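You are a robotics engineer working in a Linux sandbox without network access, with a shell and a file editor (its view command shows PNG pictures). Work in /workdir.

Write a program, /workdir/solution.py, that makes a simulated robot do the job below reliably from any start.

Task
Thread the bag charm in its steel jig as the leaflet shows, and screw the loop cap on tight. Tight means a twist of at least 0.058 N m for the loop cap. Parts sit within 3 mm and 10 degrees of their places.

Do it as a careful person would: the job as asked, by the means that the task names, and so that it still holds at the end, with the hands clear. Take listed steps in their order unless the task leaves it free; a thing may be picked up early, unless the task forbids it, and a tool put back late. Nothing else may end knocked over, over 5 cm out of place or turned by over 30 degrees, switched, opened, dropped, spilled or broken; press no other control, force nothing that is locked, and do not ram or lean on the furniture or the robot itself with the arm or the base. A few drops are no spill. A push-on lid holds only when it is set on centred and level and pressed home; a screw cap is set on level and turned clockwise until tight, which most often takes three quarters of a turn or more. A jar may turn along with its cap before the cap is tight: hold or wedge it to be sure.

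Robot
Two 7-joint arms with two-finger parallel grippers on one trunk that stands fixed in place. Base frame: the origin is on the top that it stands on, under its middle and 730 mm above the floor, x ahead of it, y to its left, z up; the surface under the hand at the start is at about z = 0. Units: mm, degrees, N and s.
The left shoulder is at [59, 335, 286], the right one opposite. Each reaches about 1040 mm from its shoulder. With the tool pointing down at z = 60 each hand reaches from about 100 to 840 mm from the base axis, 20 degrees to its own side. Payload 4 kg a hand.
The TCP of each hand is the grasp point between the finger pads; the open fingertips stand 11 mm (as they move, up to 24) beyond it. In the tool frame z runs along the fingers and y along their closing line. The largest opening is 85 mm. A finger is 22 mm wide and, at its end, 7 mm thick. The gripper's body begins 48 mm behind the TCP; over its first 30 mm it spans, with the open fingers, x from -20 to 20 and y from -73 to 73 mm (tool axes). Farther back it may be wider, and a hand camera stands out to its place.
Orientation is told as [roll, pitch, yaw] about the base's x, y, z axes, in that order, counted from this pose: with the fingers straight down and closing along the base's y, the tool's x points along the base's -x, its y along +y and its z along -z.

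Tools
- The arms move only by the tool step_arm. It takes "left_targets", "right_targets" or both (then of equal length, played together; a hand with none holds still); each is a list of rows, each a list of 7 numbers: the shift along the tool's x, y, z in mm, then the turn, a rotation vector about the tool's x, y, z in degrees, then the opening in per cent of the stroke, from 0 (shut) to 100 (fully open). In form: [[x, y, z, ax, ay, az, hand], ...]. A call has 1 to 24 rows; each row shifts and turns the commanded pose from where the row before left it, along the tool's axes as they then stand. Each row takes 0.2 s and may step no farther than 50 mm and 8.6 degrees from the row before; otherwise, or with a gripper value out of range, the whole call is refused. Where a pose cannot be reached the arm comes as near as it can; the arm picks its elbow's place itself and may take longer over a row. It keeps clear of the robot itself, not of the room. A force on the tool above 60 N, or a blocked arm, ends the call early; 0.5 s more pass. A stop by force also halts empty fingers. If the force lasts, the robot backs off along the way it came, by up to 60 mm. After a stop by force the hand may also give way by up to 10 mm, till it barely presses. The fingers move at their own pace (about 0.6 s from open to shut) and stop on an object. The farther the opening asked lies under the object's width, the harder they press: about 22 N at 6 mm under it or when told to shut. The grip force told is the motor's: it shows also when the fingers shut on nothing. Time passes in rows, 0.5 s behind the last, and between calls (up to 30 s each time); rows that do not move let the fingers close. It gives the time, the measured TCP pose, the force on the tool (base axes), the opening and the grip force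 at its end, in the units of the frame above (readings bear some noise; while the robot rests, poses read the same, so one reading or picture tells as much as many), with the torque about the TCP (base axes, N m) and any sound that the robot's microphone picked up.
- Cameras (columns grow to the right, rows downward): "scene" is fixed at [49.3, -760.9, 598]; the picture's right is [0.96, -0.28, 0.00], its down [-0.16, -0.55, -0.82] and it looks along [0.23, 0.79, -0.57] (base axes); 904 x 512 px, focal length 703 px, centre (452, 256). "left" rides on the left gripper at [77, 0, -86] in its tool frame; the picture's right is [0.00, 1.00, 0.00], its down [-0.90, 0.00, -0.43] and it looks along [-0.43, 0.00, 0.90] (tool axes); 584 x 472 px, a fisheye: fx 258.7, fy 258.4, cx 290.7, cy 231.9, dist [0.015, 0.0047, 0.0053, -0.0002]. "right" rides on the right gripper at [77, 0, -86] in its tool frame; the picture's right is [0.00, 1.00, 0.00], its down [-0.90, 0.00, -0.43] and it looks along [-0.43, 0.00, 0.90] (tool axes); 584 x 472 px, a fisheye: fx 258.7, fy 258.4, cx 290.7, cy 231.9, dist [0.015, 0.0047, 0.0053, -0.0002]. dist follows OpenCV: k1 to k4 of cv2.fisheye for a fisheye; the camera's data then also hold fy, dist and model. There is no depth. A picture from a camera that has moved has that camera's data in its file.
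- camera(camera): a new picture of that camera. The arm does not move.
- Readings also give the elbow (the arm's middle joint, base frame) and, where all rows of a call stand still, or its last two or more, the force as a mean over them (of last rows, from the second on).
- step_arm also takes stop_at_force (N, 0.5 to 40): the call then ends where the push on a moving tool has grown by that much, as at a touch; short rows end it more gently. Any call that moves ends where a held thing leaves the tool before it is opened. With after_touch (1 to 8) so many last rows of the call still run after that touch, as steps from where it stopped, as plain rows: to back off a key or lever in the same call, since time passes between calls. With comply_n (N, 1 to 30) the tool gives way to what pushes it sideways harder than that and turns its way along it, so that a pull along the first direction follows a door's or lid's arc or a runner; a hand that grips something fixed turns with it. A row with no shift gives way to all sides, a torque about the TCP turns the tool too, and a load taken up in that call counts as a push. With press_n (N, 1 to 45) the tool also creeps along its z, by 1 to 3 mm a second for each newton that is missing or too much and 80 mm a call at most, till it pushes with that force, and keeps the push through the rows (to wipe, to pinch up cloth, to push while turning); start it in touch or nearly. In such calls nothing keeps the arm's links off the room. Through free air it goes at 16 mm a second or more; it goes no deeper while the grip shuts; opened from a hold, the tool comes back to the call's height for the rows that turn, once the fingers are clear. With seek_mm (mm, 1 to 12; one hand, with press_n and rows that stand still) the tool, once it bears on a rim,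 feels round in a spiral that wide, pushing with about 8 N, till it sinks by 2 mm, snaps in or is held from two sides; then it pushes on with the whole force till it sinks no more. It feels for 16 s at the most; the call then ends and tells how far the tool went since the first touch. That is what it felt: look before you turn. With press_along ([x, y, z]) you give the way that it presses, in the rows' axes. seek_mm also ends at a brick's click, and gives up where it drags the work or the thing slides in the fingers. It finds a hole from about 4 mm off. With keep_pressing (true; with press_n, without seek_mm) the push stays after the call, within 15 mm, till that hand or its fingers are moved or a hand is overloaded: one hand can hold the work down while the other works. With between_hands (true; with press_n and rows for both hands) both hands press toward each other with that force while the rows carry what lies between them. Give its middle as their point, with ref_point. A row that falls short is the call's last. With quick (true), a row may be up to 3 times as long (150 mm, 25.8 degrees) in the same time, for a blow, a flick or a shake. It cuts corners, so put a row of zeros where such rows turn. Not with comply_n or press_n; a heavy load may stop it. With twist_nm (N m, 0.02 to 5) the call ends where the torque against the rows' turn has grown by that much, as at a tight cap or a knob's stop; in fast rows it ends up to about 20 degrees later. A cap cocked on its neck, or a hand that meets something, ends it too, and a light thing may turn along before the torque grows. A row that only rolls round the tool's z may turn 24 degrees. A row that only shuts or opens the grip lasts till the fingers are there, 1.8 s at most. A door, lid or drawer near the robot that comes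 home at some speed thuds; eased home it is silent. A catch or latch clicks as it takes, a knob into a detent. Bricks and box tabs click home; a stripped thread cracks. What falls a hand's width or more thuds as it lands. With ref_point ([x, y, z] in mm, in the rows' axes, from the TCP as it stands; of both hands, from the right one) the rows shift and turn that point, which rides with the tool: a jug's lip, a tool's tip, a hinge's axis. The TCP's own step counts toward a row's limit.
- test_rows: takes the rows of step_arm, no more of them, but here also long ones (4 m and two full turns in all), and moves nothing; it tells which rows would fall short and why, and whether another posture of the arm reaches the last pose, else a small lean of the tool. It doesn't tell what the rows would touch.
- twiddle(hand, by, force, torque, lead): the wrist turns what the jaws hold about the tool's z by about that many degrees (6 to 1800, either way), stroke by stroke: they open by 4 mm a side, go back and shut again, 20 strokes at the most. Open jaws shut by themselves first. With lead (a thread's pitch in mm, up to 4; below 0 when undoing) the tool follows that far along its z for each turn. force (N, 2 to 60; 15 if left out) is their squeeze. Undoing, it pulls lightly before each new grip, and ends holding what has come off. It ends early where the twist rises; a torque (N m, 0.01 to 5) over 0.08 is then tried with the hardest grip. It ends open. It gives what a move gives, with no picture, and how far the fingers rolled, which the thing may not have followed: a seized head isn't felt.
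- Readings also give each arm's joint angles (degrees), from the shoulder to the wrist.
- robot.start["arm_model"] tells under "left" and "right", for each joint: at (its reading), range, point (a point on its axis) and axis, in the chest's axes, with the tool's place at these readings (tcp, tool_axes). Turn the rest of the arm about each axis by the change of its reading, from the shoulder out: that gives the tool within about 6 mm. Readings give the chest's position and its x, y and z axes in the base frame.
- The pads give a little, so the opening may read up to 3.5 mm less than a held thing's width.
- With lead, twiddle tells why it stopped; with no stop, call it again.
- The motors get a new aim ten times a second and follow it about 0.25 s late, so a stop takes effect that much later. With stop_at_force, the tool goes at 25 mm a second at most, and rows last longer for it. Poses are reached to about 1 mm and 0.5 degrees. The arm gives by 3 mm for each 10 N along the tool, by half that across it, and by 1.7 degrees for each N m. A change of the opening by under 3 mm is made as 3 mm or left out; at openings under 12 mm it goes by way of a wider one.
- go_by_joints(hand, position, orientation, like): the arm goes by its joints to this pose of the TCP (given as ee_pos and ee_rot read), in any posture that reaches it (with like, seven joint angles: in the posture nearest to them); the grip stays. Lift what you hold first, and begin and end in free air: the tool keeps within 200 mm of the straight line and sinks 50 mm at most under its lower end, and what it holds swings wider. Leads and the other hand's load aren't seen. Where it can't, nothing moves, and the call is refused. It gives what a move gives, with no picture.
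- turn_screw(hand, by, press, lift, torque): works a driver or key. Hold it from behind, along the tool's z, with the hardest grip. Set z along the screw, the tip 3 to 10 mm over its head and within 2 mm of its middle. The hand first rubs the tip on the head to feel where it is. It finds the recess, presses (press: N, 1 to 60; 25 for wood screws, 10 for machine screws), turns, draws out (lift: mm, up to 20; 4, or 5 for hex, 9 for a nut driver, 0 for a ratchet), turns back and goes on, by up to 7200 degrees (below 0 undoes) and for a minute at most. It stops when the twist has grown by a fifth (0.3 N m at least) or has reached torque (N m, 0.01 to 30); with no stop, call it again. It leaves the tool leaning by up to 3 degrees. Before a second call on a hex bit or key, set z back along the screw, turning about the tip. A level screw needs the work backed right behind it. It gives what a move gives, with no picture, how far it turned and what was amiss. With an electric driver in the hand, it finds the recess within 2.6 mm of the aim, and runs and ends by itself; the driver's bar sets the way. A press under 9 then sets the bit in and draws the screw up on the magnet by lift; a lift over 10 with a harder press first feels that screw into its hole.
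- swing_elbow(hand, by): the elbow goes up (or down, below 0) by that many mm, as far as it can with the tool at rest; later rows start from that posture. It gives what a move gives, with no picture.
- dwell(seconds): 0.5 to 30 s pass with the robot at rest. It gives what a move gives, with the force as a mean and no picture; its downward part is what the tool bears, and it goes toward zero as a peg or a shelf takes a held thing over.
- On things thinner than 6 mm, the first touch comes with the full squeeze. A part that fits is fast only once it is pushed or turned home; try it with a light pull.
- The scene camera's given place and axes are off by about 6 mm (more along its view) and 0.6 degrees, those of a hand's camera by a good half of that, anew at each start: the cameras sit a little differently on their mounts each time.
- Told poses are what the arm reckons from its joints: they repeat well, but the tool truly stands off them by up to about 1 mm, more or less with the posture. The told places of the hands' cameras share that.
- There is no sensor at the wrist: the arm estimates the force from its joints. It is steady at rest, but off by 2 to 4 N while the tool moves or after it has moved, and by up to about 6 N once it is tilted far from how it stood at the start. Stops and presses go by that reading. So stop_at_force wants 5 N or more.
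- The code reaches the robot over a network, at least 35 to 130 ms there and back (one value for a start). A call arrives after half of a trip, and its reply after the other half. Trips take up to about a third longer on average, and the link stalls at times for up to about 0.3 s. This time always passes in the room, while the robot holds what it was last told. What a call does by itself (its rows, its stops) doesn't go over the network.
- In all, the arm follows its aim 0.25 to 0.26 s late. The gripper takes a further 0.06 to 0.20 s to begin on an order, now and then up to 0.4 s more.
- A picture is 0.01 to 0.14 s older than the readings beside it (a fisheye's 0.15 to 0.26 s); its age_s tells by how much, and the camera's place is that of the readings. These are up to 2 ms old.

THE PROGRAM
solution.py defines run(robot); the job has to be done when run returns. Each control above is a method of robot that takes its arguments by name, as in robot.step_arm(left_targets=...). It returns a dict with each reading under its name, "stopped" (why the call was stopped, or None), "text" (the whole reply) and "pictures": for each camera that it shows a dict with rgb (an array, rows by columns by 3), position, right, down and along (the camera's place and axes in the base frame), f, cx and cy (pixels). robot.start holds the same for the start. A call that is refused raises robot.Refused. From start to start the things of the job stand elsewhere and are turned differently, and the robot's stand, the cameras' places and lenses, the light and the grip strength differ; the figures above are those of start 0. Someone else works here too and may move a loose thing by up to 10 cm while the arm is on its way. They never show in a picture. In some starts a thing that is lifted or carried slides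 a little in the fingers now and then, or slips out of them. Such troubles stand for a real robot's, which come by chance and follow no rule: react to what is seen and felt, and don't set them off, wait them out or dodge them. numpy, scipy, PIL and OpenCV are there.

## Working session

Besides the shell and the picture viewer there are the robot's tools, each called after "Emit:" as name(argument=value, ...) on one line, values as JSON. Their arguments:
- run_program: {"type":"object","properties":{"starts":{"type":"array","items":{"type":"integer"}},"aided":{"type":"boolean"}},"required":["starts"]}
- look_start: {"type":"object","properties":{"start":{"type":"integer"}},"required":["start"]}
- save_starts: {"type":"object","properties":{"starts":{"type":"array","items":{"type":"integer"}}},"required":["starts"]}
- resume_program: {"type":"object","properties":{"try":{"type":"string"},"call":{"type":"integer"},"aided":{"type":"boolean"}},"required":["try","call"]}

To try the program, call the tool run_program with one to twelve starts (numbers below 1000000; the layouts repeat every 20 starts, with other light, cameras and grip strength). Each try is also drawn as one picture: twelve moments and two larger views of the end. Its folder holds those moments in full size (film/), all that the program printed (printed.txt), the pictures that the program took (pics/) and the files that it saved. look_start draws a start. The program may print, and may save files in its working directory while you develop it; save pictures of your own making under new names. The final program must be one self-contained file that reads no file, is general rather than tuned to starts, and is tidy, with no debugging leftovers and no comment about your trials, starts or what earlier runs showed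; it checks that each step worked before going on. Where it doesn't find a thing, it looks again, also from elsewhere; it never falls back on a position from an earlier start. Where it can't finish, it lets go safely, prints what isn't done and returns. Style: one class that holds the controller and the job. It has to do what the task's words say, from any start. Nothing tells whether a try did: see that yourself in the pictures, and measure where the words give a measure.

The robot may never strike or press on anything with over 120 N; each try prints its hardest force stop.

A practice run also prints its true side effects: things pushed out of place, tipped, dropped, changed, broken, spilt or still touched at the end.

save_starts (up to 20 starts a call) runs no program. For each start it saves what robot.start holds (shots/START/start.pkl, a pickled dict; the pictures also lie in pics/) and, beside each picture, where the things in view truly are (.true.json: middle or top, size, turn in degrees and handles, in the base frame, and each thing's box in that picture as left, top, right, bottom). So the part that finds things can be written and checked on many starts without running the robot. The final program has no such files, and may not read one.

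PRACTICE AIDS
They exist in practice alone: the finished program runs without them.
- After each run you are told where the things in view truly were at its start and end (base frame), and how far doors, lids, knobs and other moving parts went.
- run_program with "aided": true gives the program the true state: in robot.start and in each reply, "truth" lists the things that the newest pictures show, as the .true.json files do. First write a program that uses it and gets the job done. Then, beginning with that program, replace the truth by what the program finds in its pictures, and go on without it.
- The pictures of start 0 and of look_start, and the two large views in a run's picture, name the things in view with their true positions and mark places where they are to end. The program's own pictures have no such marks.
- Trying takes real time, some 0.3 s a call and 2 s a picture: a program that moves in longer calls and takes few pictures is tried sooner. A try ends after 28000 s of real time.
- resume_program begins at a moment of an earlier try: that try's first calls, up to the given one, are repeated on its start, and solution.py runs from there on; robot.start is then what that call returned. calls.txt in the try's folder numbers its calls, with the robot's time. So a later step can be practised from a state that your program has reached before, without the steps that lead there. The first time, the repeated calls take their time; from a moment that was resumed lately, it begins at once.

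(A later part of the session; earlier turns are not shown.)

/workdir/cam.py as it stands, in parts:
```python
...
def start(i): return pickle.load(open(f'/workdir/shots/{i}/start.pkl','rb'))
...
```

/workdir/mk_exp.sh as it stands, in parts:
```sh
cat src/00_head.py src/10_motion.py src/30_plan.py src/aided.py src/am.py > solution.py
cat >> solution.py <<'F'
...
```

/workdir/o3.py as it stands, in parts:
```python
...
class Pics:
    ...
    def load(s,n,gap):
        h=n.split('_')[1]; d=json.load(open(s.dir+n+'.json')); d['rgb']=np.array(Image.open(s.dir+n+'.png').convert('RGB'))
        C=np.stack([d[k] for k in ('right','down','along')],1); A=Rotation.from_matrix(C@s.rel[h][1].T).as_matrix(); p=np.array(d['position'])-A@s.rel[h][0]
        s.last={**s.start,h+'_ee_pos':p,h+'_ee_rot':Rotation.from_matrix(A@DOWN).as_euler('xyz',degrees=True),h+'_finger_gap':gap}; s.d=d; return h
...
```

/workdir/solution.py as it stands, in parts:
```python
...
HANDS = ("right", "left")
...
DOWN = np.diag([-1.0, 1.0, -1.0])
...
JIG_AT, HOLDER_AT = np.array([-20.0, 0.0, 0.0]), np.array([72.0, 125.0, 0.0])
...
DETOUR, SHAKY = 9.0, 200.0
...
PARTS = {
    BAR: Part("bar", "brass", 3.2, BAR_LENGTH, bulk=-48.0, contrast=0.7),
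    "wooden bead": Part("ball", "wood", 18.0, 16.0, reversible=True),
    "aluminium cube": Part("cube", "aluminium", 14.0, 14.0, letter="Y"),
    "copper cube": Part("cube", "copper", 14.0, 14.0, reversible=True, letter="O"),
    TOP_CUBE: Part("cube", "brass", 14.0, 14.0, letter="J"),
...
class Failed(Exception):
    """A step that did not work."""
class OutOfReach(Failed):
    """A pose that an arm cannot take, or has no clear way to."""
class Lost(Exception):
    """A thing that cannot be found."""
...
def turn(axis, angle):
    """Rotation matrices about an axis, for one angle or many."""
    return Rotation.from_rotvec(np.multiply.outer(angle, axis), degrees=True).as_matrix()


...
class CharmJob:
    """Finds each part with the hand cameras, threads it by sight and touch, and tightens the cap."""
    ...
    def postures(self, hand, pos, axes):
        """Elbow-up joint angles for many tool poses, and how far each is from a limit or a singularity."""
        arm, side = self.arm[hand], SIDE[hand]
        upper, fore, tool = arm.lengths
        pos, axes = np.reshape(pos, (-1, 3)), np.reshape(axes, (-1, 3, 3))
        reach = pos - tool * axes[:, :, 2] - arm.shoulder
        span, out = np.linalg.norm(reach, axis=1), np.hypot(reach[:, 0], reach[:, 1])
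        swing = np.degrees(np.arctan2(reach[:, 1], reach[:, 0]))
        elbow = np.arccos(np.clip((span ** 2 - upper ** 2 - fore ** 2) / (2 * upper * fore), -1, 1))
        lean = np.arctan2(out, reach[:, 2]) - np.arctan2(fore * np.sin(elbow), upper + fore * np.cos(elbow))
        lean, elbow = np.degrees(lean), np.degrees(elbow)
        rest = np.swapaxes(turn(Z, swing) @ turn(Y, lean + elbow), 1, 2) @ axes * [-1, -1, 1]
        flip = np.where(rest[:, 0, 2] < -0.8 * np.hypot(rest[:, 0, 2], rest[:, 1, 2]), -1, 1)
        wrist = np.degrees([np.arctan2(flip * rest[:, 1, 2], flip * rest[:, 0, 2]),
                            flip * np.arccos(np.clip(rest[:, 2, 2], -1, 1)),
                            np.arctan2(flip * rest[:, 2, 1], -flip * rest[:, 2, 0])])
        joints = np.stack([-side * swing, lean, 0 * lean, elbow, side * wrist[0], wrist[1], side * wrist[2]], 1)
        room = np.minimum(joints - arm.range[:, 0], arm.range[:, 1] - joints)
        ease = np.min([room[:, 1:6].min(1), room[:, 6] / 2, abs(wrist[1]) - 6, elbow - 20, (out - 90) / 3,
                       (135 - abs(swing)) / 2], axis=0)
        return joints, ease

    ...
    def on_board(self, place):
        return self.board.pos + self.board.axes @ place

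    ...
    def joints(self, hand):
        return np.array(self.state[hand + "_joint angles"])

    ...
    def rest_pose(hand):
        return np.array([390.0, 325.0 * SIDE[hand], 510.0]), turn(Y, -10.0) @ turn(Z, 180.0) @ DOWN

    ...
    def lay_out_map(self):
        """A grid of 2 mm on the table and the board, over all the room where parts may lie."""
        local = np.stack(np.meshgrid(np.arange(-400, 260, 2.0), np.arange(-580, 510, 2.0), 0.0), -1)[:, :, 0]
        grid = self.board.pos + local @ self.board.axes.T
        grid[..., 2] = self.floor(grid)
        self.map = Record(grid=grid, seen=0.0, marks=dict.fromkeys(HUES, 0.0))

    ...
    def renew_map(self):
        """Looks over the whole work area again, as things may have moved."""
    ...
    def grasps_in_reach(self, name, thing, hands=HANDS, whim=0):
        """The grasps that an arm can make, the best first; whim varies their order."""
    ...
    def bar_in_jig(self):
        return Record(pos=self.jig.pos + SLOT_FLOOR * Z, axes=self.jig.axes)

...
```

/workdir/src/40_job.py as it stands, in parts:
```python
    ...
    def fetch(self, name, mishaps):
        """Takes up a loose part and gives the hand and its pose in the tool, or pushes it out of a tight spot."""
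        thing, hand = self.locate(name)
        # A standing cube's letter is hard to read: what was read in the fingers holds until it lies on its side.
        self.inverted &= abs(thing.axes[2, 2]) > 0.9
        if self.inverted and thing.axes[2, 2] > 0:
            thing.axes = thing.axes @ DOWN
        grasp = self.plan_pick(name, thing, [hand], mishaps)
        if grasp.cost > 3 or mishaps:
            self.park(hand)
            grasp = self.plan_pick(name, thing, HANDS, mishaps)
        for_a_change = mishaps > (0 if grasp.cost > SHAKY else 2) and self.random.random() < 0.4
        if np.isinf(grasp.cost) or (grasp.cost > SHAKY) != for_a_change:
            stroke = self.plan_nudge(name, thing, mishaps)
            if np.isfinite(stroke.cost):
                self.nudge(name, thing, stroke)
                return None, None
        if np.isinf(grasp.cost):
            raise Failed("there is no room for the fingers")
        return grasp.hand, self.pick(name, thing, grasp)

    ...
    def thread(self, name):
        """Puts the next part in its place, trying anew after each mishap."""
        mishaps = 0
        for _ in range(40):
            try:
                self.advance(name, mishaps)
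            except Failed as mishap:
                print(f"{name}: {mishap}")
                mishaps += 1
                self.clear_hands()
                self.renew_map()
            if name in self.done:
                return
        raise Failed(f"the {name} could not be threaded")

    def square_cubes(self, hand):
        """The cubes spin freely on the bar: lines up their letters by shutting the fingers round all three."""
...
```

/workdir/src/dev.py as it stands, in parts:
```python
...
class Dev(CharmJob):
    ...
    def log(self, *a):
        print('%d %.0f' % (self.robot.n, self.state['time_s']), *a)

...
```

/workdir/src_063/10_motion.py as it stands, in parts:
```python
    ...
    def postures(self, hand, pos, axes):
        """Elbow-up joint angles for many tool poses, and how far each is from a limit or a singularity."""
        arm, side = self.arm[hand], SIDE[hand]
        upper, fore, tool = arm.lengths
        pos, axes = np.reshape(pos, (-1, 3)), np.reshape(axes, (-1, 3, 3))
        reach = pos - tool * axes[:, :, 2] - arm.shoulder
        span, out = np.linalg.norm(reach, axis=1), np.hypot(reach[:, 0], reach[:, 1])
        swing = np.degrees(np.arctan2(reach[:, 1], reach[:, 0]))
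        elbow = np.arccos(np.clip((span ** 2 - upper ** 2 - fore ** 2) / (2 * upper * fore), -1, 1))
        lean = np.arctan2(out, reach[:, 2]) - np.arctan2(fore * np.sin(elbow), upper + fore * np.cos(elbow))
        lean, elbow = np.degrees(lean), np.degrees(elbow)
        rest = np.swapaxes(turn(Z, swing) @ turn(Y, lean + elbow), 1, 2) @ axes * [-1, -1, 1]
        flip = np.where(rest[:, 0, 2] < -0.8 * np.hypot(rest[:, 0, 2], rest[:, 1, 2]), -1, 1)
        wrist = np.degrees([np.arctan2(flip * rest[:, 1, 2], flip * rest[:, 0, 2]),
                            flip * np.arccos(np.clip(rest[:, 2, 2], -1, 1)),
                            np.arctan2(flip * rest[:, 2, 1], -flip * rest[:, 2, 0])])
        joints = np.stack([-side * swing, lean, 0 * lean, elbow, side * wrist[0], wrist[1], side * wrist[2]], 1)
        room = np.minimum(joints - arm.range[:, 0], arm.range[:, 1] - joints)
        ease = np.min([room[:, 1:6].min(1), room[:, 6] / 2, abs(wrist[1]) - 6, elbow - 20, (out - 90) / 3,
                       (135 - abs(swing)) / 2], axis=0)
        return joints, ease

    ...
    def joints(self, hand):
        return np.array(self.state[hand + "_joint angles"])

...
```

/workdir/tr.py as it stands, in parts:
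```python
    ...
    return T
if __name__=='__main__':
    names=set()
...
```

View /workdir/runs/065_start201/film.png

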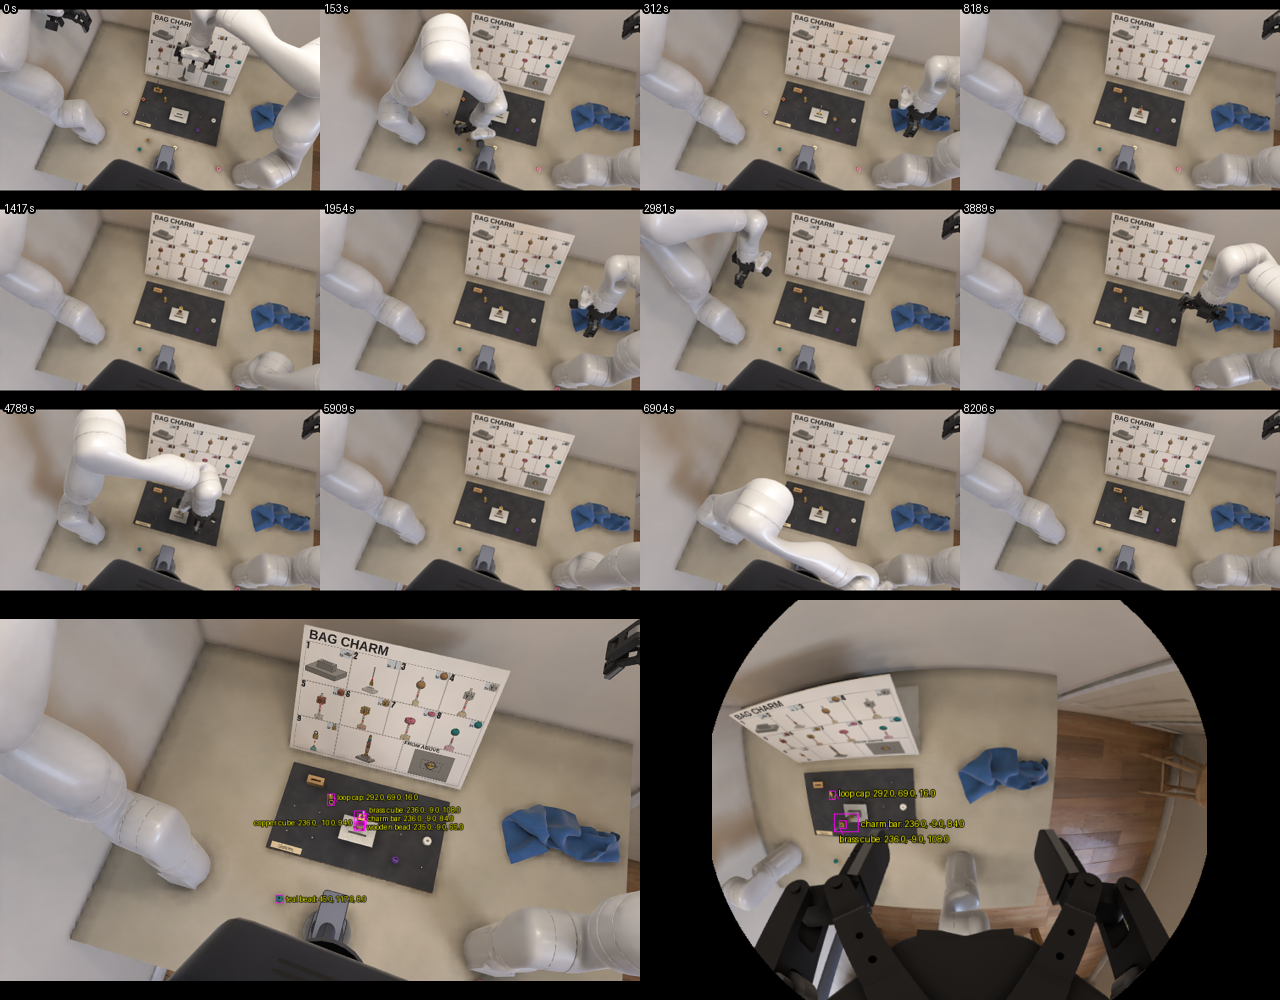

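```bash
cd /workdir && cp solution.py good_065.py && rm -rf src_065 && cp -r src src_065 && cat smoke.py && cat src/22_find.py && python3 -c "
import pickle;d=pickle.load(open('shots/1/start.pkl','rb'));print(d['arm_model']['right']['range'])"
```

```text
"""Replays a saved survey through the current code, and checks names."""
from o2 import *
import ast,builtins,_off
src=open('solution.py').read(); t=ast.parse(src)
defs={n.name for n in ast.walk(t) if isinstance(n,ast.FunctionDef)}
sets={n.attr for n in ast.walk(t) if isinstance(n,ast.Attribute) and isinstance(n.ctx,ast.Store)}
print('unknown attrs',{n.attr for n in ast.walk(t) if isinstance(n,ast.Attribute) and isinstance(n.value,ast.Name) and n.value.id=='self'}-defs-sets)
stored={n.id for n in ast.walk(t) if isinstance(n,ast.Name) and isinstance(n.ctx,ast.Store)}|{n.arg for n in ast.walk(t) if isinstance(n,ast.arg)}|defs|set(dir(builtins))|set(dir(_off))|{n.name for n in ast.walk(t) if isinstance(n,ast.ExceptHandler)}
print('unknown names',{n.id for n in ast.walk(t) if isinstance(n,ast.Name)}-stored)
run='036_start54'; fs=iter(files(run)); j=CharmJob(Replay()); snap=j.snap
def nxt(hand):
    d=pickle.load(open(next(fs),'rb')); d['rgb']=cv2.imdecode(d['rgb'],1); j.robot.d=d; return snap(hand)
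j.snap=nxt; j.park=lambda h:None; j.look=lambda h,*a:[nxt(h)]
j.survey(); print('survey',j.board.pos,j.jig.pos,j.leaflet.pos,len(j.clutter()))

    # ------------------------------------------------------------------ finding things

    def find_board(self, view):
        """The dark rectangle of the board's size in a picture, or None."""
        cell = 2.5
        grid = np.stack(np.meshgrid(np.arange(40, 700, cell), np.arange(-500, 500, cell), BOARD[2]), -1)[:, :, 0]
        pixels = self.project(view, grid)
        light, seen = self.sample(view.tones, pixels)[..., 0], self.sample(view.clear, pixels) > 0.9
        best, least = None, 45.0
        for darker in (0.3, 0.45, 0.6, 0.8):
            dark = np.uint8(seen & (light < np.percentile(light[seen], 60) - darker))
            dark = cv2.morphologyEx(dark, cv2.MORPH_OPEN, np.ones((9, 9)))
            for outline in cv2.findContours(dark, cv2.RETR_EXTERNAL, cv2.CHAIN_APPROX_SIMPLE)[0]:
                middle, size, yaw = cv2.minAreaRect(outline)
                yaw = (yaw + 90 * (size[0] > size[1]) + 90) % 180 - 90
                misfit = abs(np.sort(size) * cell - 2 * BOARD[:2]).sum()
                if misfit < least:
                    best, least = Record(pos=np.array([*grid[0, 0, :2] + cell * np.array(middle), 0]),
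                                         axes=turn(Z, yaw)), misfit
        return best

    def find_leaflet(self, views):
        """Finds the white sheet that leans behind the board."""
        places = self.random.uniform((110, -120, 0), (230, 120, 0), (8000, 3))
        axes = self.board.axes @ turn(Z, self.random.uniform(-15, 15, len(places))) @ turn(Y, LEAFLET_LEAN)
        self.leaflet = self.search(partial(self.match, self.outline("leaflet"), views),
                                   self.board.pos + places @ self.board.axes.T, axes,
                                   np.array([X, Y]) / 2, np.array([Z]) / 6, rounds=5, scale=8)

    def find_jig(self, views, guess):
        """Finds the jig near a guess, or else wherever it may have been moved, and with it the bar that it holds."""
        found = self.refit("jig", views, guess, [2 * X, 2 * Y], [3 * Z])
        if found.mark < 0.8:
            found = self.search(partial(self.match, self.outline("jig"), views),
                                guess.pos + self.random.uniform(-105, 105, (20000, 3)) * (1, 1, 0),
                                guess.axes @ turn(Z, self.random.uniform(-35, 35, 20000)),
                                np.array([X, Y]), np.array([1.5 * Z]), scale=3)
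        if found.mark < 0.7:
            raise Lost("the jig does not stand on the work board")
        self.jig = found
        if BAR in self.done:
            self.bar = self.bar_in_jig()

    def lay_out_map(self):
        """A grid of 2 mm on the table and the board, over all the room where parts may lie."""
        local = np.stack(np.meshgrid(np.arange(-400, 260, 2.0), np.arange(-580, 510, 2.0), 0.0), -1)[:, :, 0]
        grid = self.board.pos + local @ self.board.axes.T
        grid[..., 2] = self.floor(grid)
        self.map = Record(grid=grid, seen=0.0, marks=dict.fromkeys(HUES, 0.0))

    def learn_table(self, hand, views):
        """Takes the table's hue in a hand's pictures as that camera's white."""
        grid = self.map.grid
        table = grid[(grid[..., 2] == 0) & (np.linalg.norm(grid - self.board.pos, axis=-1) < 260)][None, ::5]
        hues = [self.sample(view.tones, pixels)[self.sample(view.clear, pixels) > 0.9]
                for view in views for pixels in [self.project(view, table)]]
        self.table_hue[hand] = np.median(np.concatenate(hues), 0)[1:]

    def likeness(self, colour, hand, tones):
        """How near the tones come to a colour, from zero to one."""
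        hue, hues = np.array(HUES[colour]), tones[..., 1:] - self.table_hue[hand]
        if colour == "aluminium":
            return np.exp(-(np.linalg.norm(hues - hue, axis=-1) / 0.13) ** 4)
        strength = np.clip(hues @ hue / (hue @ hue), 0.8, 1.2)
        off = np.linalg.norm(hues - strength[..., None] * hue, axis=-1) / (0.04 + 0.12 * np.linalg.norm(hue))
        return np.exp(-off ** 2)

    def mask_fixed(self, view):
        """Leaves the leaflet's print, the standing bar and its beads out of what a picture tells of loose parts."""
        sheet = np.maximum(self.outline("leaflet")[:, :3], (0, -np.inf, 35))
        cv2.fillPoly(view.clear, [np.int32(self.project(view, self.leaflet.pos + sheet @ self.leaflet.axes.T))], 0)
        for radius, height in ((10, self.filled()), (3, BAR_LENGTH)) if self.bar else ():
            rings = np.vstack([self.circle(radius, z) for z in np.linspace(0, height, 4)])
            pixels = self.project(view, self.bar.pos + rings @ self.bar.axes.T)
            cv2.fillConvexPoly(view.clear, cv2.convexHull(np.int32(pixels.round())), 0)

    def remember(self, view):
        """Enters a picture in the map: blobs of each colour, and for grey parts their dark hole."""
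        self.mask_fixed(view)
        grid = self.map.grid
        pixels, sight = self.project(view, grid + 11 * Z), view.eye - grid
        tones, weight = self.sample(view.tones, pixels), ndimage.minimum_filter(self.sample(view.clear, pixels), 7)
        weight *= np.minimum(250 ** 2 * sight[..., 2] / np.linalg.norm(sight, axis=-1) ** 3, 1) ** 2
        self.map.seen += weight * (1 - self.map.seen / 2)
        for colour, marks in self.map.marks.items():
            if colour == "aluminium":
                light = self.sample(view.tones, self.project(view, grid + 13 * Z))[..., 0]
                lines = np.ones((1, 5)), np.ones((5, 1)), np.eye(5), np.eye(5)[::-1]
                around = np.min([cv2.morphologyEx(light, cv2.MORPH_CLOSE, np.uint8(line)) for line in lines], 0)
                alike = cv2.GaussianBlur(np.minimum(around - light, 0.4), (0, 0), 1.2) / 0.2
                alike *= self.likeness(colour, view.hand, cv2.blur(tones, (7, 7)))
            else:
                alike = self.likeness(colour, view.hand, tones)
                alike = 1.5 * (cv2.GaussianBlur(alike, (0, 0), 2) - cv2.GaussianBlur(alike, (0, 0), 7))
            self.map.marks[colour] = marks + weight * (np.sqrt(np.maximum(alike, 0)) - marks / 2)

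    def fade_map(self, kept):
        self.map.seen *= kept
        for marks in self.map.marks.values():
            marks *= kept

    def forget(self, place):
        """Clears the map where a part has been taken up or laid down."""
        self.fade_map(np.linalg.norm((self.map.grid - place)[..., :2], axis=-1) > 18)

    def renew_map(self):
        """Looks over the whole work area again, as things may have moved."""
        views = self.look_around()
        self.find_jig(views, self.jig)
        if np.linalg.norm(self.jig.pos - self.on_board(JIG_AT)) > 3:
            self.calibrate(views)
        self.fade_map(0.1)
        for view in views:
            self.remember(view)

    def spots(self, colour):
        """The places where the map shows a loose part of a colour, the likeliest first."""
        marks = (self.map.marks[colour] / (self.map.seen + 0.05)) ** 2
        peaks = (marks == ndimage.maximum_filter(marks, 11)) & (marks > 0.05)
        places, marks = self.map.grid[peaks] + 8 * Z, marks[peaks]
        marks *= (places[:, 0] > -150) & (self.distances(places, self.fixtures()).min(1) > 0)
        fittings = [(self.on_board(HOLDER_AT), (14, 23), 0.15 if colour == "wood" else 0.5)]
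        fittings += [(self.on_board((x, y, 0)), (4, 4), 0.3) for x, y in PINS]
        if colour == "aluminium":
            fittings += [(self.jig.pos, (34, 44), 0.6), (self.jig.pos, (12, 22), 0.25)]
        for middle, reach, share in fittings:
            marks *= np.where((abs((places - middle) @ self.board.axes)[:, :2] < reach).all(1), share, 1)
        return [Record(pos=places[i], mark=marks[i]) for i in np.argsort(-marks) if marks[i] > 0.05]

    def look_around(self):
        """Pictures of the whole work area by both hands, from different heights and sides."""
        return [view for hand in HANDS for x, y, distance, (ahead, aside) in (
                    (50, 200, 320, (1, 0)), (-40, 240, 250, (0, -1)), (-50, 0, 230, (0, 1)), (-150, 150, 310, (-1, 0)))
                for view in self.look(hand, self.on_board((x, y * SIDE[hand], 0)), Z, distance,
                                      (ahead, aside * SIDE[hand], 0))]

    def look_closely(self, hand, place):
        """Pictures of a place from three sides, past the jig and the robot's stand; they also go into the map and
        the lens's fit."""
        away, spread, slant = place - self.jig.pos, 120, (0.6, 0, 0.8)
        first = heading(away) if np.linalg.norm(away) < 100 else 180 * (place[0] > 250)
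        if np.linalg.norm(place) < 90:
            first, spread, slant = heading(place), 50, (0.75, 0, 0.65)
        views = [view for way in turn(Z, first + self.random.uniform(-15, 15) + spread * np.arange(-1, 2))
                 for view in self.look(hand, place, way @ slant, 150)]
        for view in views:
            self.refine_lens(hand, [view])
            self.remember(view)
        return views

    def share_of(self, colour, views, place):
        """How much of what the pictures show round a place has a colour."""
        inside = place + 5 * Rotation.create_group("I").apply(unit((1, 0.3, 0.1)))[None]
        return np.mean([self.likeness(colour, view.hand, self.sample(view.tones, self.project(view, inside)))
                        for view in views])

    def shows(self, name, views, found):
        """Whether a fitted outline is plain to see, and filled with the part's colour."""
        part = PARTS[name]
        return found.mark > 0.85 * part.contrast and self.share_of(part.colour, views, self.bulk(name, found)) > 0.1

    def likeliest_place(self, name, least, tried):
        """The best spot on the map for a part that has not been tried yet, or None."""
        def promise(spot):
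            known = {other for other, place in self.last_seen.items() if np.linalg.norm(spot.pos - place) < 15}
            return spot.mark * (3 if name in known else 1 if known.isdisjoint(LOOK_ALIKES.get(name, [])) else 0.3)

        spots = [spot for spot in self.spots(PARTS[name].colour)
                 if promise(spot) > least and all(np.linalg.norm(spot.pos - place) > 10 for place in tried)]
        return max(spots, key=promise).pos if spots else None

    def locate(self, name):
        """The pose of a loose part, and the hand that has seen it. Each round of the search asks less."""
        for least, favour in ((0.25, 0), (0.12, 0.1), (0.05, 0.25)):
            tried = []
            while len(tried) < 6 and (place := self.likeliest_place(name, least, tried)) is not None:
                tried.append(place)
                hand = "left" if place[1] > 0 else "right"
                views = self.look_closely(hand, place)
                near = [spot.pos for spot in self.spots(PARTS[name].colour) if np.linalg.norm(spot.pos - place) < 15]
                if near and len(views) > 1:
                    fits = {kind: self.fit_part(kind, views, near[0]) for kind in [name] + LOOK_ALIKES.get(name, [])}
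                    kind = max(fits, key=lambda kind: fits[kind].mark / PARTS[kind].contrast + favour * (kind == name))
                    if self.shows(kind, views, fits[kind]):
                        self.last_seen[kind] = self.bulk(kind, fits[kind])
                        if kind == name:
                            return fits[kind], hand
            self.renew_map()
        raise Lost(f"the {name} is nowhere to be seen")
[[-175.0, 175.0], [-126.0, 126.0], [-175.0, 175.0], [2.0, 145.0], [-175.0, 175.0], [-117.0, 117.0], [-175.0, 175.0]]
```

```bash
cd /workdir && cat o2.py | head -40; cat > reach.py <<'E'
import sys,pickle,time,numpy as np,types
src=open('solution.py').read().replace('(135 - abs(swing)) / 2',sys.argv[1])
M=types.ModuleType('m'); exec(src,M.__dict__); globals().update({k:v for k,v in vars(M).items() if not k.startswith('__')})
class R: start=pickle.load(open('shots/1/start.pkl','rb'))
def make(bx=256,by=-9):
    j=CharmJob(R); j.state=dict(j.state)
    for h in HANDS:
        p,A=j.rest_pose(h); j.state[h+'_joint angles']=j.postures(h,p,A)[0][0]; j.state[h+'_ee_pos']=p
        j.state[h+'_ee_rot']=Rotation.from_matrix(A@DOWN).as_euler('xyz',degrees=True); j.aim[h]=(p,A)
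    j.board=Record(pos=np.array([bx,by,0.]),axes=np.eye(3)); j.jig=Record(pos=j.on_board(JIG_AT),axes=np.eye(3)); j.bar=j.bar_in_jig()
    j.leaflet=Record(pos=j.on_board((170,0,0)),axes=turn(Y,30.)); j.done=list(PARTS)[:5]; j.lay_out_map()
    j.clutter=lambda *a:np.array([-1000*Z]); return j
if __name__=='__main__':
    j=make(); name='pink bead'
    ys=np.arange(-555,500,30)
    print('    ',' '.join('%d'%(abs(y)//100) for y in ys))
    for x in (140,110,80,50,20,-10,-40,-70,-100):
        row=''
        for y in ys:
            p=np.array([x,y,5.])
            if min(np.hypot(x-59,abs(y)-335)-56,np.hypot(x,y)-55)<0 or (x<0 and abs(y)<34): row+='# '; continue
            c=j.grasps_in_reach(name,Record(pos=p,axes=np.eye(3)))[0].cost
            row+=('. ' if c<SHAKY else 's ' if np.isfinite(c) else 'X ')
        print('%4d'%x,row,flush=True)
E
(OMP_NUM_THREADS=1 timeout 500 python3 reach.py "(135 - abs(swing)) / 2" > r1.txt 2>&1 &) ; OMP_NUM_THREADS=1 timeout 500 python3 reach.py "(174 - abs(swing)) / 2" > r2.txt 2>&1; sleep 5; cat r1.txt r2.txt
```

```text
import os,glob,pickle,numpy as np,cv2,sys,time
np.set_printoptions(precision=2,suppress=True,linewidth=220)
open('/workdir/_off.py','w').write(''.join(open(f).read() for f in sorted(glob.glob('/workdir/src/[0-4]*.py'))))
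from _off import *
from cam import tile
class Replay:
    start=pickle.load(open('/workdir/shots/0/start.pkl','rb'))
    def dwell(s,seconds): return s.d['last']
    def camera(s,camera): return {'pictures':{camera:s.d}}
def files(run,pat='*'): return sorted(glob.glob(f'/workdir/runs/{run}/p[0-9]*_{pat}.pkl'))
def num(f): return int(os.path.basename(f)[1:5])
def at(run,n):
    return [f for f in files(run) if num(f)<=n][-1]
def view(j,f):
    d=pickle.load(open(f,'rb')); d['rgb']=cv2.imdecode(d['rgb'],1); j.robot.d=d
    v=j.snap(d['cam']); v.tag=d['tag']; v.rgb=d['rgb'][...,::-1].copy(); v.T={t['name']:t for t in d['truth'] or []}; v.n=num(f); v.d=d; return v
def job(run,n):
    j=CharmJob(Replay()); d=pickle.load(open(at(run,n),'rb'))
    for k,x in d['job'].items(): setattr(j,k,Record(**x) if k in ('board','jig','bar','leaflet') and x else x)
    j.state=d['last']
    if 'threaded' in d['job']: j.done=[BAR]+j.threaded
    if j.jig:
        j.lay_out_map(); j.remember(view(j,at(run,n)))
    return j
def get(run,*ns):
    j=job(run,ns[-1]); return j,[view(j,at(run,n)) for n in ns]
def crop(j,v,at,size=60,k=4,name=None,f=None):
    m=j.project(v,np.asarray(at,float)); u,w=int(m[0])-size//2,int(m[1])-size//2
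    im=cv2.getRectSubPix(v.rgb,(size,size),(u+size/2-.5,w+size/2-.5)); im=cv2.resize((255*(im/255)**.75).astype(np.uint8),None,fx=k,fy=k,interpolation=cv2.INTER_CUBIC)
    if f is not None:
        o=j.outline(name); s=unit((v.eye-f.pos-f.axes@o[:,:3].mean(0))@f.axes); e,wt=j.evidence(o,v,f.pos[None],f.axes[None],behind_fingers=False)
        P=f.pos+(o[:,:3]+unit(np.cross(o[:,3:6],s))*o[:,12:13])@f.axes.T
        for q,a in zip((j.project(v,P)-[u,w]+.5)*k-.5,wt[0]):
            if a>0.3 and 0<=q.min() and q.max()<size*k-1: im[int(round(q[1])),int(round(q[0]))]=(0,255,0)
    cv2.putText(im,str(v.n),(2,12),0,0.45,(0,255,255))
    return im
def fixleaf(j,run):
    fs=files(run)[:10]; k=job(run,num(files(run)[11])); k.find_leaflet([view(k,f) for f in fs]); j.leaflet=k.leaflet
def replay_map(run,upto):
    """The map as the job would have had it at that call, and the truth then."""
     5 5 4 4 4 4 3 3 3 2 2 2 1 1 1 1 0 0 0 0 0 0 1 1 1 1 2 2 2 3 3 3 4 4 4 4
 140 . . . . . . . . . . . . . . . . . X X X s . . . . . . . . . . . . . . X 
 110 . . . . . . . # # . . . . . . . . . . . . . . . . . . . . # # X . . . X 
  80 . . . . . . # # # # . . . . . . . . . . . . . . . . . . # # # # X X . X 
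  50 . . . . . X # # # # . . . . . . . . # # . . . . . . . . # # # # X X X X 
  20 . . . . . X # # # X . . . . . . . # # # # . . . . . . . X # # # X X X X 
 -10 . . . X X . X X X X . . . . . . . # # # # . . . . . . . X X X X X X X X 
 -40 . . . X X . X X X s . . . . . . . X # # X . . . . . . . s X X X X X X X 
 -70 . . . . X . X X X . . . . . . . X X # # X X . . . . . . . X X X X X X X 
-100 . . . . X . . . . . . . . . . . . X # # X . . . . . . . . . . . X X X X 
     5 5 4 4 4 4 3 3 3 2 2 2 1 1 1 1 0 0 0 0 0 0 1 1 1 1 2 2 2 3 3 3 4 4 4 4
 140 . . . . . . . . . . . . . . . . . X X X s . . . . . . . . . . . . . . X 
 110 . . . . . . . # # . . . . . . . . . . . . . . . . . . . . # # X . . . X 
  80 . . . . . . # # # # . . . . . . . . . . . . . . . . . . # # # # X X . X 
  50 . . . . . s # # # # . . . . . . . . # # . . . . . . . . # # # # X X X X 
  20 . . . . . . # # # X . . . . . . . # # # # . . . . . . . X # # # . X X X 
 -10 . . . . . . . . . . . . . . . . . # # # # . . . . . . . . . . . . X X X 
 -40 . . . . . . . . . . . . . . . . . X # # X . . . . . . . . . . . . . X X 
 -70 . . . . . . . . . . . . . . . . . s # # s . . . . . . . . . . . . . X X 
-100 . . . . . . . . . . . . . . . . . s # # s . . . . . . . . . . . . . . X 
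```

```bash
cd /workdir && for f in runs/0[3-6]*/log.txt runs/0[3-6]*/printed.txt; do grep -h -E "^[a-z ]+: .*(no room|no clear way|cannot get there)" $f | cut -d: -f1 | uniq -c | awk -v f=$f '$1>2{print f,$0}'; done; awk '$2>1380 && $2<1440 {printf "%s:%s:%s  ", $1,$2,$4}' runs/065_start201/calls.txt; echo; grep -n "def look" -A32 src/20_sight.py; python3 - <<'E'
def edit(p,*pairs):
    s=open(p).read()
    for a,b in pairs:
        assert s.count(a)==1,a
        s=s.replace(a,b)
    open(p,'w').write(s)
edit('src/10_motion.py',('''        ease = np.min([room[:, 1:6].min(1), room[:, 6] / 2, abs(wrist[1]) - 6, elbow - 20, (out - 90) / 3,
                       (135 - abs(swing)) / 2], axis=0)''','''        ease = np.min([room[:, :6].min(1), room[:, 6] / 2, abs(wrist[1]) - 6, elbow - 20, (out - 90) / 3,
                       np.maximum((135 - abs(swing)) / 2, 3.5)], axis=0)'''))
E
cat > src/midway.py <<'E'


class Mid(Dev):
    KEEP = False
    def survey(self):
        super().survey(); self.done = list(PARTS)[:5]; self.bar = self.bar_in_jig()
    def thread(self, name):
        if name == 'teal bead': raise Lost('enough')
        if name not in self.done: self.renew_map(); super().thread(name)
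    def square_cubes(self, hand): pass
    tries = 0
    def advance(self, name, mishaps):
        self.tries += 1
        if self.tries > 4: raise Lost('too many')
        super().advance(name, mishaps)
    def hop(self, hand, pos, axes, joints, splits=3):
        if abs(joints[0]) > 110: self.log('  hop', hand, pos, joints)
        super().hop(hand, pos, axes, joints, splits)
Dev = Mid
E
cat src/[0-4]*.py src/dev.py src/midway.py > solution.py; python3 -m py_compile solution.py
```

```text
runs/039_start67/log.txt      10 loop cap
runs/042_start54/log.txt      23 teal bead
runs/042_start68/log.txt       5 teal bead
runs/042_start75/log.txt      23 brass cube
runs/044_start53/log.txt       4 aluminium cube
runs/044_start56/log.txt      17 aluminium cube
runs/044_start57/log.txt       6 aluminium cube
runs/046_start56/log.txt       6 brass cube
runs/052_start149/log.txt      32 pink bead
runs/052_start168/log.txt      38 pink bead
runs/065_start201/printed.txt      38 pink bead
542:1380.2:go_by_joints  543:1381.3:dwell  544:1381.3:camera  545:1389.3:go_by_joints  546:1395.5:go_by_joints  547:1404.0:go_by_joints  548:1416.6:go_by_joints  549:1418.6:go_by_joints  550:1419.7:dwell  551:1419.8:camera  552:1423.5:go_by_joints  553:1426.6:go_by_joints  554:1431.0:go_by_joints  555:1437.5:go_by_joints  556:1438.6:dwell  557:1438.6:camera  
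17:    def look(self, hand, target, toward, distance, camera_side=(0, 0, 0)):
18-        """A picture of a target from about the given direction, in a list that is empty if out of reach."""
19-        self.park(self.other(hand))
20-        aside, options = frame(toward, (0.6, 0.8, 0.01)), []
21-        for off, around in [(0, 0)] + [(off, around) for off in (12, 26) for around in range(0, 360, 60)]:
22-            sight = -aside @ turn(Z, around) @ turn(Y, off) @ Z
23-            rolled = frame(sight, (0.6, 0.8, 0.01)) @ turn(Z, np.arange(0, 360, 30.0))
24-            for slant in (-8.0, 8.0, 24.0):
25-                for farther in (1.0, 1.35):
26-                    for axes in rolled @ turn(Y, slant):
27-                        cost = off / 12 + 5 * farther + 3 * axes[2, 2] - 3 * axes[:, 0] @ camera_side
28-                        options.append((target - sight * distance * farther - axes @ LENS, axes, cost))
29-        pos, axes, cost = map(np.array, zip(*options))
30-        any_opening = np.concatenate([self.tool_balls(gap) for gap in np.linspace(0, STROKE, 4)])
31-        cost[self.clearance(hand, self.carried(any_opening, pos, axes)).min(1) < 6] = np.inf
32-        try:
33-            self.travel(hand, *self.easiest(hand, pos, axes, cost))
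34-        except OutOfReach:
35-            return []
36-        if self.opening[hand] < STROKE:
37-            self.set_grip(hand, STROKE)
38-        return [self.snap(hand)]
39-
40-    def clear_pixels(self, view):
41-        """One where a picture shows the room, zero on the lens's rim and on the hand's own fingers."""
42-        clear = np.zeros(view.tones.shape[:2], np.float32)
43-        cv2.circle(clear, (clear.shape[1] // 2, clear.shape[0] // 2), clear.shape[1] // 2 - 8, 1, -1)
44-        half, end = view.gap / 2, self.finger_end(view.gap)
45-        sections = [(11.5, half - 0.5, half + 8, end), (11.5, half - 0.5, half + 8, end - 10),
46-                    (11.5, half - 0.5, half + 20, end - 14), (14, half - 0.5, half + 36, end - 38),
47-                    (20, half / 2 - 2, half + 45, end - 52), (20, 0, 85, PALM - 20), (45, 0, 85, PALM - 40)]
48-        blocks = list(zip(sections, sections[1:])) + [((24, 0, 45, PALM + 3), sections[-1])]
49-        for side in (1, -1):
```

Emit:
resume_program(try="065_start201", call=547, aided=true)

```text
start 201: the program ran to its end; ended at 2149 s after 211 calls; force stops 0; side effects: none; picture: runs/066_start201/film.png
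truly, at the start (base frame, mm): charm bar middle [328.0, 116.0, 72.0], turned -90.0 degrees; wooden bead middle [92.0, 93.0, 8.0], turned -48.0 degrees; aluminium cube middle [186.0, 227.0, 7.0], turned 134.0 degrees; copper cube middle [266.0, 168.0, 16.0], turned -124.0 degrees; brass cube middle [92.0, -27.0, 7.0], turned 78.0 degrees; pink bead middle [56.0, -226.0, 5.0], turned 33.0 degrees; teal bead middle [45.0, 117.0, 8.0], turned -112.0 degrees; loop cap middle [292.0, 69.0, 16.0], turned -68.0 degrees; leaflet middle [499.0, -6.0, 133.0], turned -90.0 degrees; beading jig middle [236.0, -9.0, 23.0], turned -90.0 degrees; black work board middle [256.0, -9.0, 12.0], turned -90.0 degrees; white bead middle [256.0, -164.0, 14.0], turned -90.0 degrees; purple bead middle [194.0, -104.0, 17.0], turned -90.0 degrees
truly, at the end (base frame, mm): charm bar middle [236.0, -9.0, 84.0], turned -90.0 degrees; wooden bead middle [235.0, -9.0, 65.0], turned -134.0 degrees; copper cube middle [236.0, -10.0, 94.0], turned -1.0 degrees; brass cube middle [236.0, -9.0, 108.0], turned -90.0 degrees; pink bead middle [80.0, -258.0, 5.0], turned 32.0 degrees; teal bead middle [45.0, 117.0, 8.0], turned -112.0 degrees; loop cap middle [292.0, 69.0, 16.0], turned -68.0 degrees
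```

```bash
cd /workdir && cut -c1-200 runs/066_start201/log.txt
```

```text
31 1502 survey board [256.5  -9.1   0. ] jig [236.1  -9.1   0. ] 1.18 [array([256.4,  -8.7]), array([256.5,  -9.6])]
58 1600 == pink bead
87 1713   hop right [-116.6 -369.9  150. ] [-167.2   -1.9   -0.   143.6   -0.    38.3  125.8]
88 1722   hop right [ -63.3 -301.1   61.6] [-154.1   35.6    0.   141.8   24.9   37.8   87.2]
91 1726   hop right [-116.6 -369.9  150. ] [-167.2   -1.9   -0.   143.6   -0.    38.3  125.8]
98 1753   hop right [ -53.2 -323.7   99.3] [143.3  22.3   0.  144.3 -17.7  41.9 -99.2]
99 1758   hop right [ -85.4 -336.3   81.1] [142.1  34.7   0.  137.3 -24.8  46.5 -71.8]
102 1761   fit pink bead [91, 97, 102] [  -1.2 -315.8    5. ] m 1.12 tilt 180 yaw 32 err [-0.2  0.2  0. ] T yaw 67 tilt 180
102 1761   shows locate True 
102 1761   plan 233.3 right seat [ 5.  0. 25.] z [ 0.7 -0.2 -0.7] gap 36.0 0.6s
102 1761   hop right [ -53.2 -323.7   99.3] [143.3  22.3   0.  144.3 -17.7  41.9 -99.2]
105 1775   plan 233.3 right seat [ 5.  0. 25.] z [ 0.7 -0.2 -0.7] gap 36.0 0.6s
107 1795   hop right [ -43.9 -329.2   60.1] [170.3  36.8   0.  137.3  -4.7  42.1  -0.8]
112 1811   hop right [ -34.9 -272.4   69.8] [ 152.4   31.8    0.   138.7    1.9   41.2 -159.5]
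116 1823   NUDGE [  -1.2 -315.8    5. ] (array([  12., -287.,    5.]), 'T yaw 43 tilt 180')
118 1839   hop right [ -57.9 -274.4   90. ] [-163.5   30.4    0.   140.8   23.4   44.8  100.9]
119 1844   hop right [ -57.9 -274.4   55.1] [-163.5   38.     0.   141.6   27.6   37.2   95.4]
122 1847   hop right [ -57.9 -274.4   90. ] [-163.5   30.4    0.   140.8   23.4   44.8  100.9]
128 1865   hop right [ -98.7 -212.4  150. ] [ 143.5    0.4    0.   141.4   -0.    38.2 -104. ]
129 1870   hop right [ -71.9 -305.6   87. ] [130.9  34.2   0.  136.7 -21.2  48.6 -65.4]
132 1874   fit pink bead [122, 127, 132] [  11.5 -287.     5. ] m 1.70 tilt 0 yaw -113 err [-0.5 -0.   0. ] T yaw 43 tilt 180
132 1874   shows locate True 
132 1874   plan 233.2 right seat [ 5.  0. 25.] z [ 0.6 -0.4 -0.7] gap 36.0 0.6s
132 1874   hop right [ -98.7 -212.4  340. ] [ 143.5  -15.7   -0.   113.3   -0.    82.5 -104. ]
135 1889   plan 233.2 right seat [ 5.  0. 25.] z [ 0.6 -0.4 -0.7] gap 36.0 0.7s
136 1903   hop right [ -98.7 -212.4  340. ] [ 143.5  -15.7   -0.   113.3   -0.    82.5 -104. ]
137 1907   hop right [ -98.7 -212.4  340. ] [ 143.5  -15.7   -0.   113.3   -0.    82.5 -104. ]
138 1911   hop right [ -40.4 -296.7   59.3] [163.5  40.1   0.  133.5   0.8  46.8 -18.6]
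148 1937   NUDGE [  11.5 -287.     5. ] (array([  25., -278.,    5.]), 'T yaw 37 tilt 180')
148 1937   hop right [ -82.1 -455.3  150. ] [-138.6   -0.7   -0.   142.5   -0.    38.2 -134.2]
149 1943   hop right [ -82.1 -455.3  150. ] [-138.6   -0.7   -0.   142.5   -0.    38.2 -134.2]
150 1949   hop right [ -21.9 -407.6   68. ] [-139.5   31.6    0.   139.1   -1.7   40.  -136.1]
153 1952   hop right [ -82.1 -455.3  150. ] [-138.6   -0.7   -0.   142.5   -0.    38.2 -134.2]
162 1981   fit pink bead [153, 158, 162] [  24.9 -277.8    5. ] m 1.28 tilt 0 yaw 85 err [-0.1  0.2  0. ] T yaw 37 tilt 180
162 1981   shows locate True 
162 1981   plan inf 0.6s
164 1989   plan inf 0.7s
167 2014   hop right [  21.2 -221.8  105.5] [149.5  31.    0.  137.7  17.6  52.  -14.4]
168 2021   hop right [ -19.7 -267.1   59.4] [137.4  38.    0.  136.3  -2.1  43.3  -0.3]
173 2032   hop right [ -57.6 -175.4  150. ] [127.3  -0.   -0.  141.8  -0.   38.2   7.7]
179 2047   NUDGE [  24.9 -277.8    5. ] (array([  49., -266.,    5.]), 'T yaw 33 tilt 180')
179 2047   hop right [-104.8 -435.8  150. ] [-147.3    0.2    0.   141.6   -0.    38.2 -154.7]
180 2054   hop right [-104.8 -435.8  150. ] [-147.3    0.2    0.   141.6   -0.    38.2 -154.7]
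181 2060   hop right [ -41.8 -379.2   44.8] [-144.4   38.7    0.   137.3    5.8   38.3 -166. ]
184 2063   hop right [-104.8 -435.8  150. ] [-147.3    0.2    0.   141.6   -0.    38.2 -154.7]
189 2077   hop right [ -80.  -171.3  150. ] [ 131.4    2.3    0.   139.4   -0.    38.3 -114.8]
190 2083   hop right [ -52.5 -254.6   56.6] [124.4  37.6   0.  134.6 -13.7  43.4 -95.2]
193 2086   fit pink bead [184, 189, 193] [  49.7 -265.9    5. ] m 1.39 tilt 0 yaw 8 err [0.7 0.1 0. ] T yaw 33 tilt 180
193 2086   shows locate True 
193 2086   plan 239.1 right seat [ 5.  0. 25.] z [-0.1 -0.7 -0.7] gap 36.0 0.7s
193 2086   hop right [ -80.  -171.3  150. ] [ 131.4    2.3    0.   139.4   -0.    38.3 -114.8]
196 2101   plan 231.1 left seat [-5.  0. 25.] z [-0.1 -0.7 -0.7] gap 36.0 0.7s
208 2142   NUDGE [  49.7 -265.9    5. ] (array([  80., -258.,    5.]), 'T yaw 32 tilt 180')
Stopped, because too many. Not done: placing the pink bead, placing the teal bead, placing the loop cap, tightening the cap.
211 2149 END cpu 99
```

```bash
cd /workdir && python3 - <<'E'
def edit(p,*pairs):
    s=open(p).read()
    for a,b in pairs:
        assert s.count(a)==1,a
        s=s.replace(a,b)
    open(p,'w').write(s)
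edit('src/40_job.py',
('raise Failed("there is no room for the fingers")','raise OutOfReach("there is no room for the fingers")'),
('''        """Puts the next part in its place, trying anew after each mishap."""
        mishaps = 0
''','''        """Puts the next part in its place, trying anew after each mishap unless the part stays out of reach."""
        mishaps = []
'''),
('self.advance(name, mishaps)\n','self.advance(name, len(mishaps))\n'),
('                mishaps += 1\n','                mishaps.append(type(mishap))\n'),
('''            if name in self.done:
                return
        raise Failed(f"the {name} could''','''            if name in self.done:
                return
            if mishaps.count(OutOfReach) >= 12:
                break
        raise Failed(f"the {name} could'''))
edit('src/10_motion.py',
('''        """Elbow-up joint angles for many tool poses, and how far each is from a limit or a singularity."""''',
'''        """Elbow-up joint angles for many tool poses, and how far each is from a limit or a singularity. Swinging an
        arm round to the rear counts as barely possible."""'''))
E
cat src/[0-5]*.py > solution.py; python3 -m py_compile solution.py; python3 smoke.py; awk 'length>120' solution.py; diff good_065.py solution.py; grep -n -i -E "truth|open\(|pickle|start [0-9]|trial|earlier run" solution.py
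```

```text
unknown attrs set()
unknown names set()
survey [205.8   41.86   0.  ] [185.88  41.95   0.  ] [365.39  91.58   0.  ] 10
131c131,132
<         """Elbow-up joint angles for many tool poses, and how far each is from a limit or a singularity."""
---
>         """Elbow-up joint angles for many tool poses, and how far each is from a limit or a singularity. Swinging an
>         arm round to the rear counts as barely possible."""
148,149c149,150
<         ease = np.min([room[:, 1:6].min(1), room[:, 6] / 2, abs(wrist[1]) - 6, elbow - 20, (out - 90) / 3,
<                        (135 - abs(swing)) / 2], axis=0)
---
>         ease = np.min([room[:, :6].min(1), room[:, 6] / 2, abs(wrist[1]) - 6, elbow - 20, (out - 90) / 3,
>                        np.maximum((135 - abs(swing)) / 2, 3.5)], axis=0)
1477c1478
<             raise Failed("there is no room for the fingers")
---
>             raise OutOfReach("there is no room for the fingers")
1502,1503c1503,1504
<         """Puts the next part in its place, trying anew after each mishap."""
<         mishaps = 0
---
>         """Puts the next part in its place, trying anew after each mishap unless the part stays out of reach."""
>         mishaps = []
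1506c1507
<                 self.advance(name, mishaps)
---
>                 self.advance(name, len(mishaps))
1509c1510
<                 mishaps += 1
---
>                 mishaps.append(type(mishap))
1513a1515,1516
>             if mishaps.count(OutOfReach) >= 12:
>                 break
```

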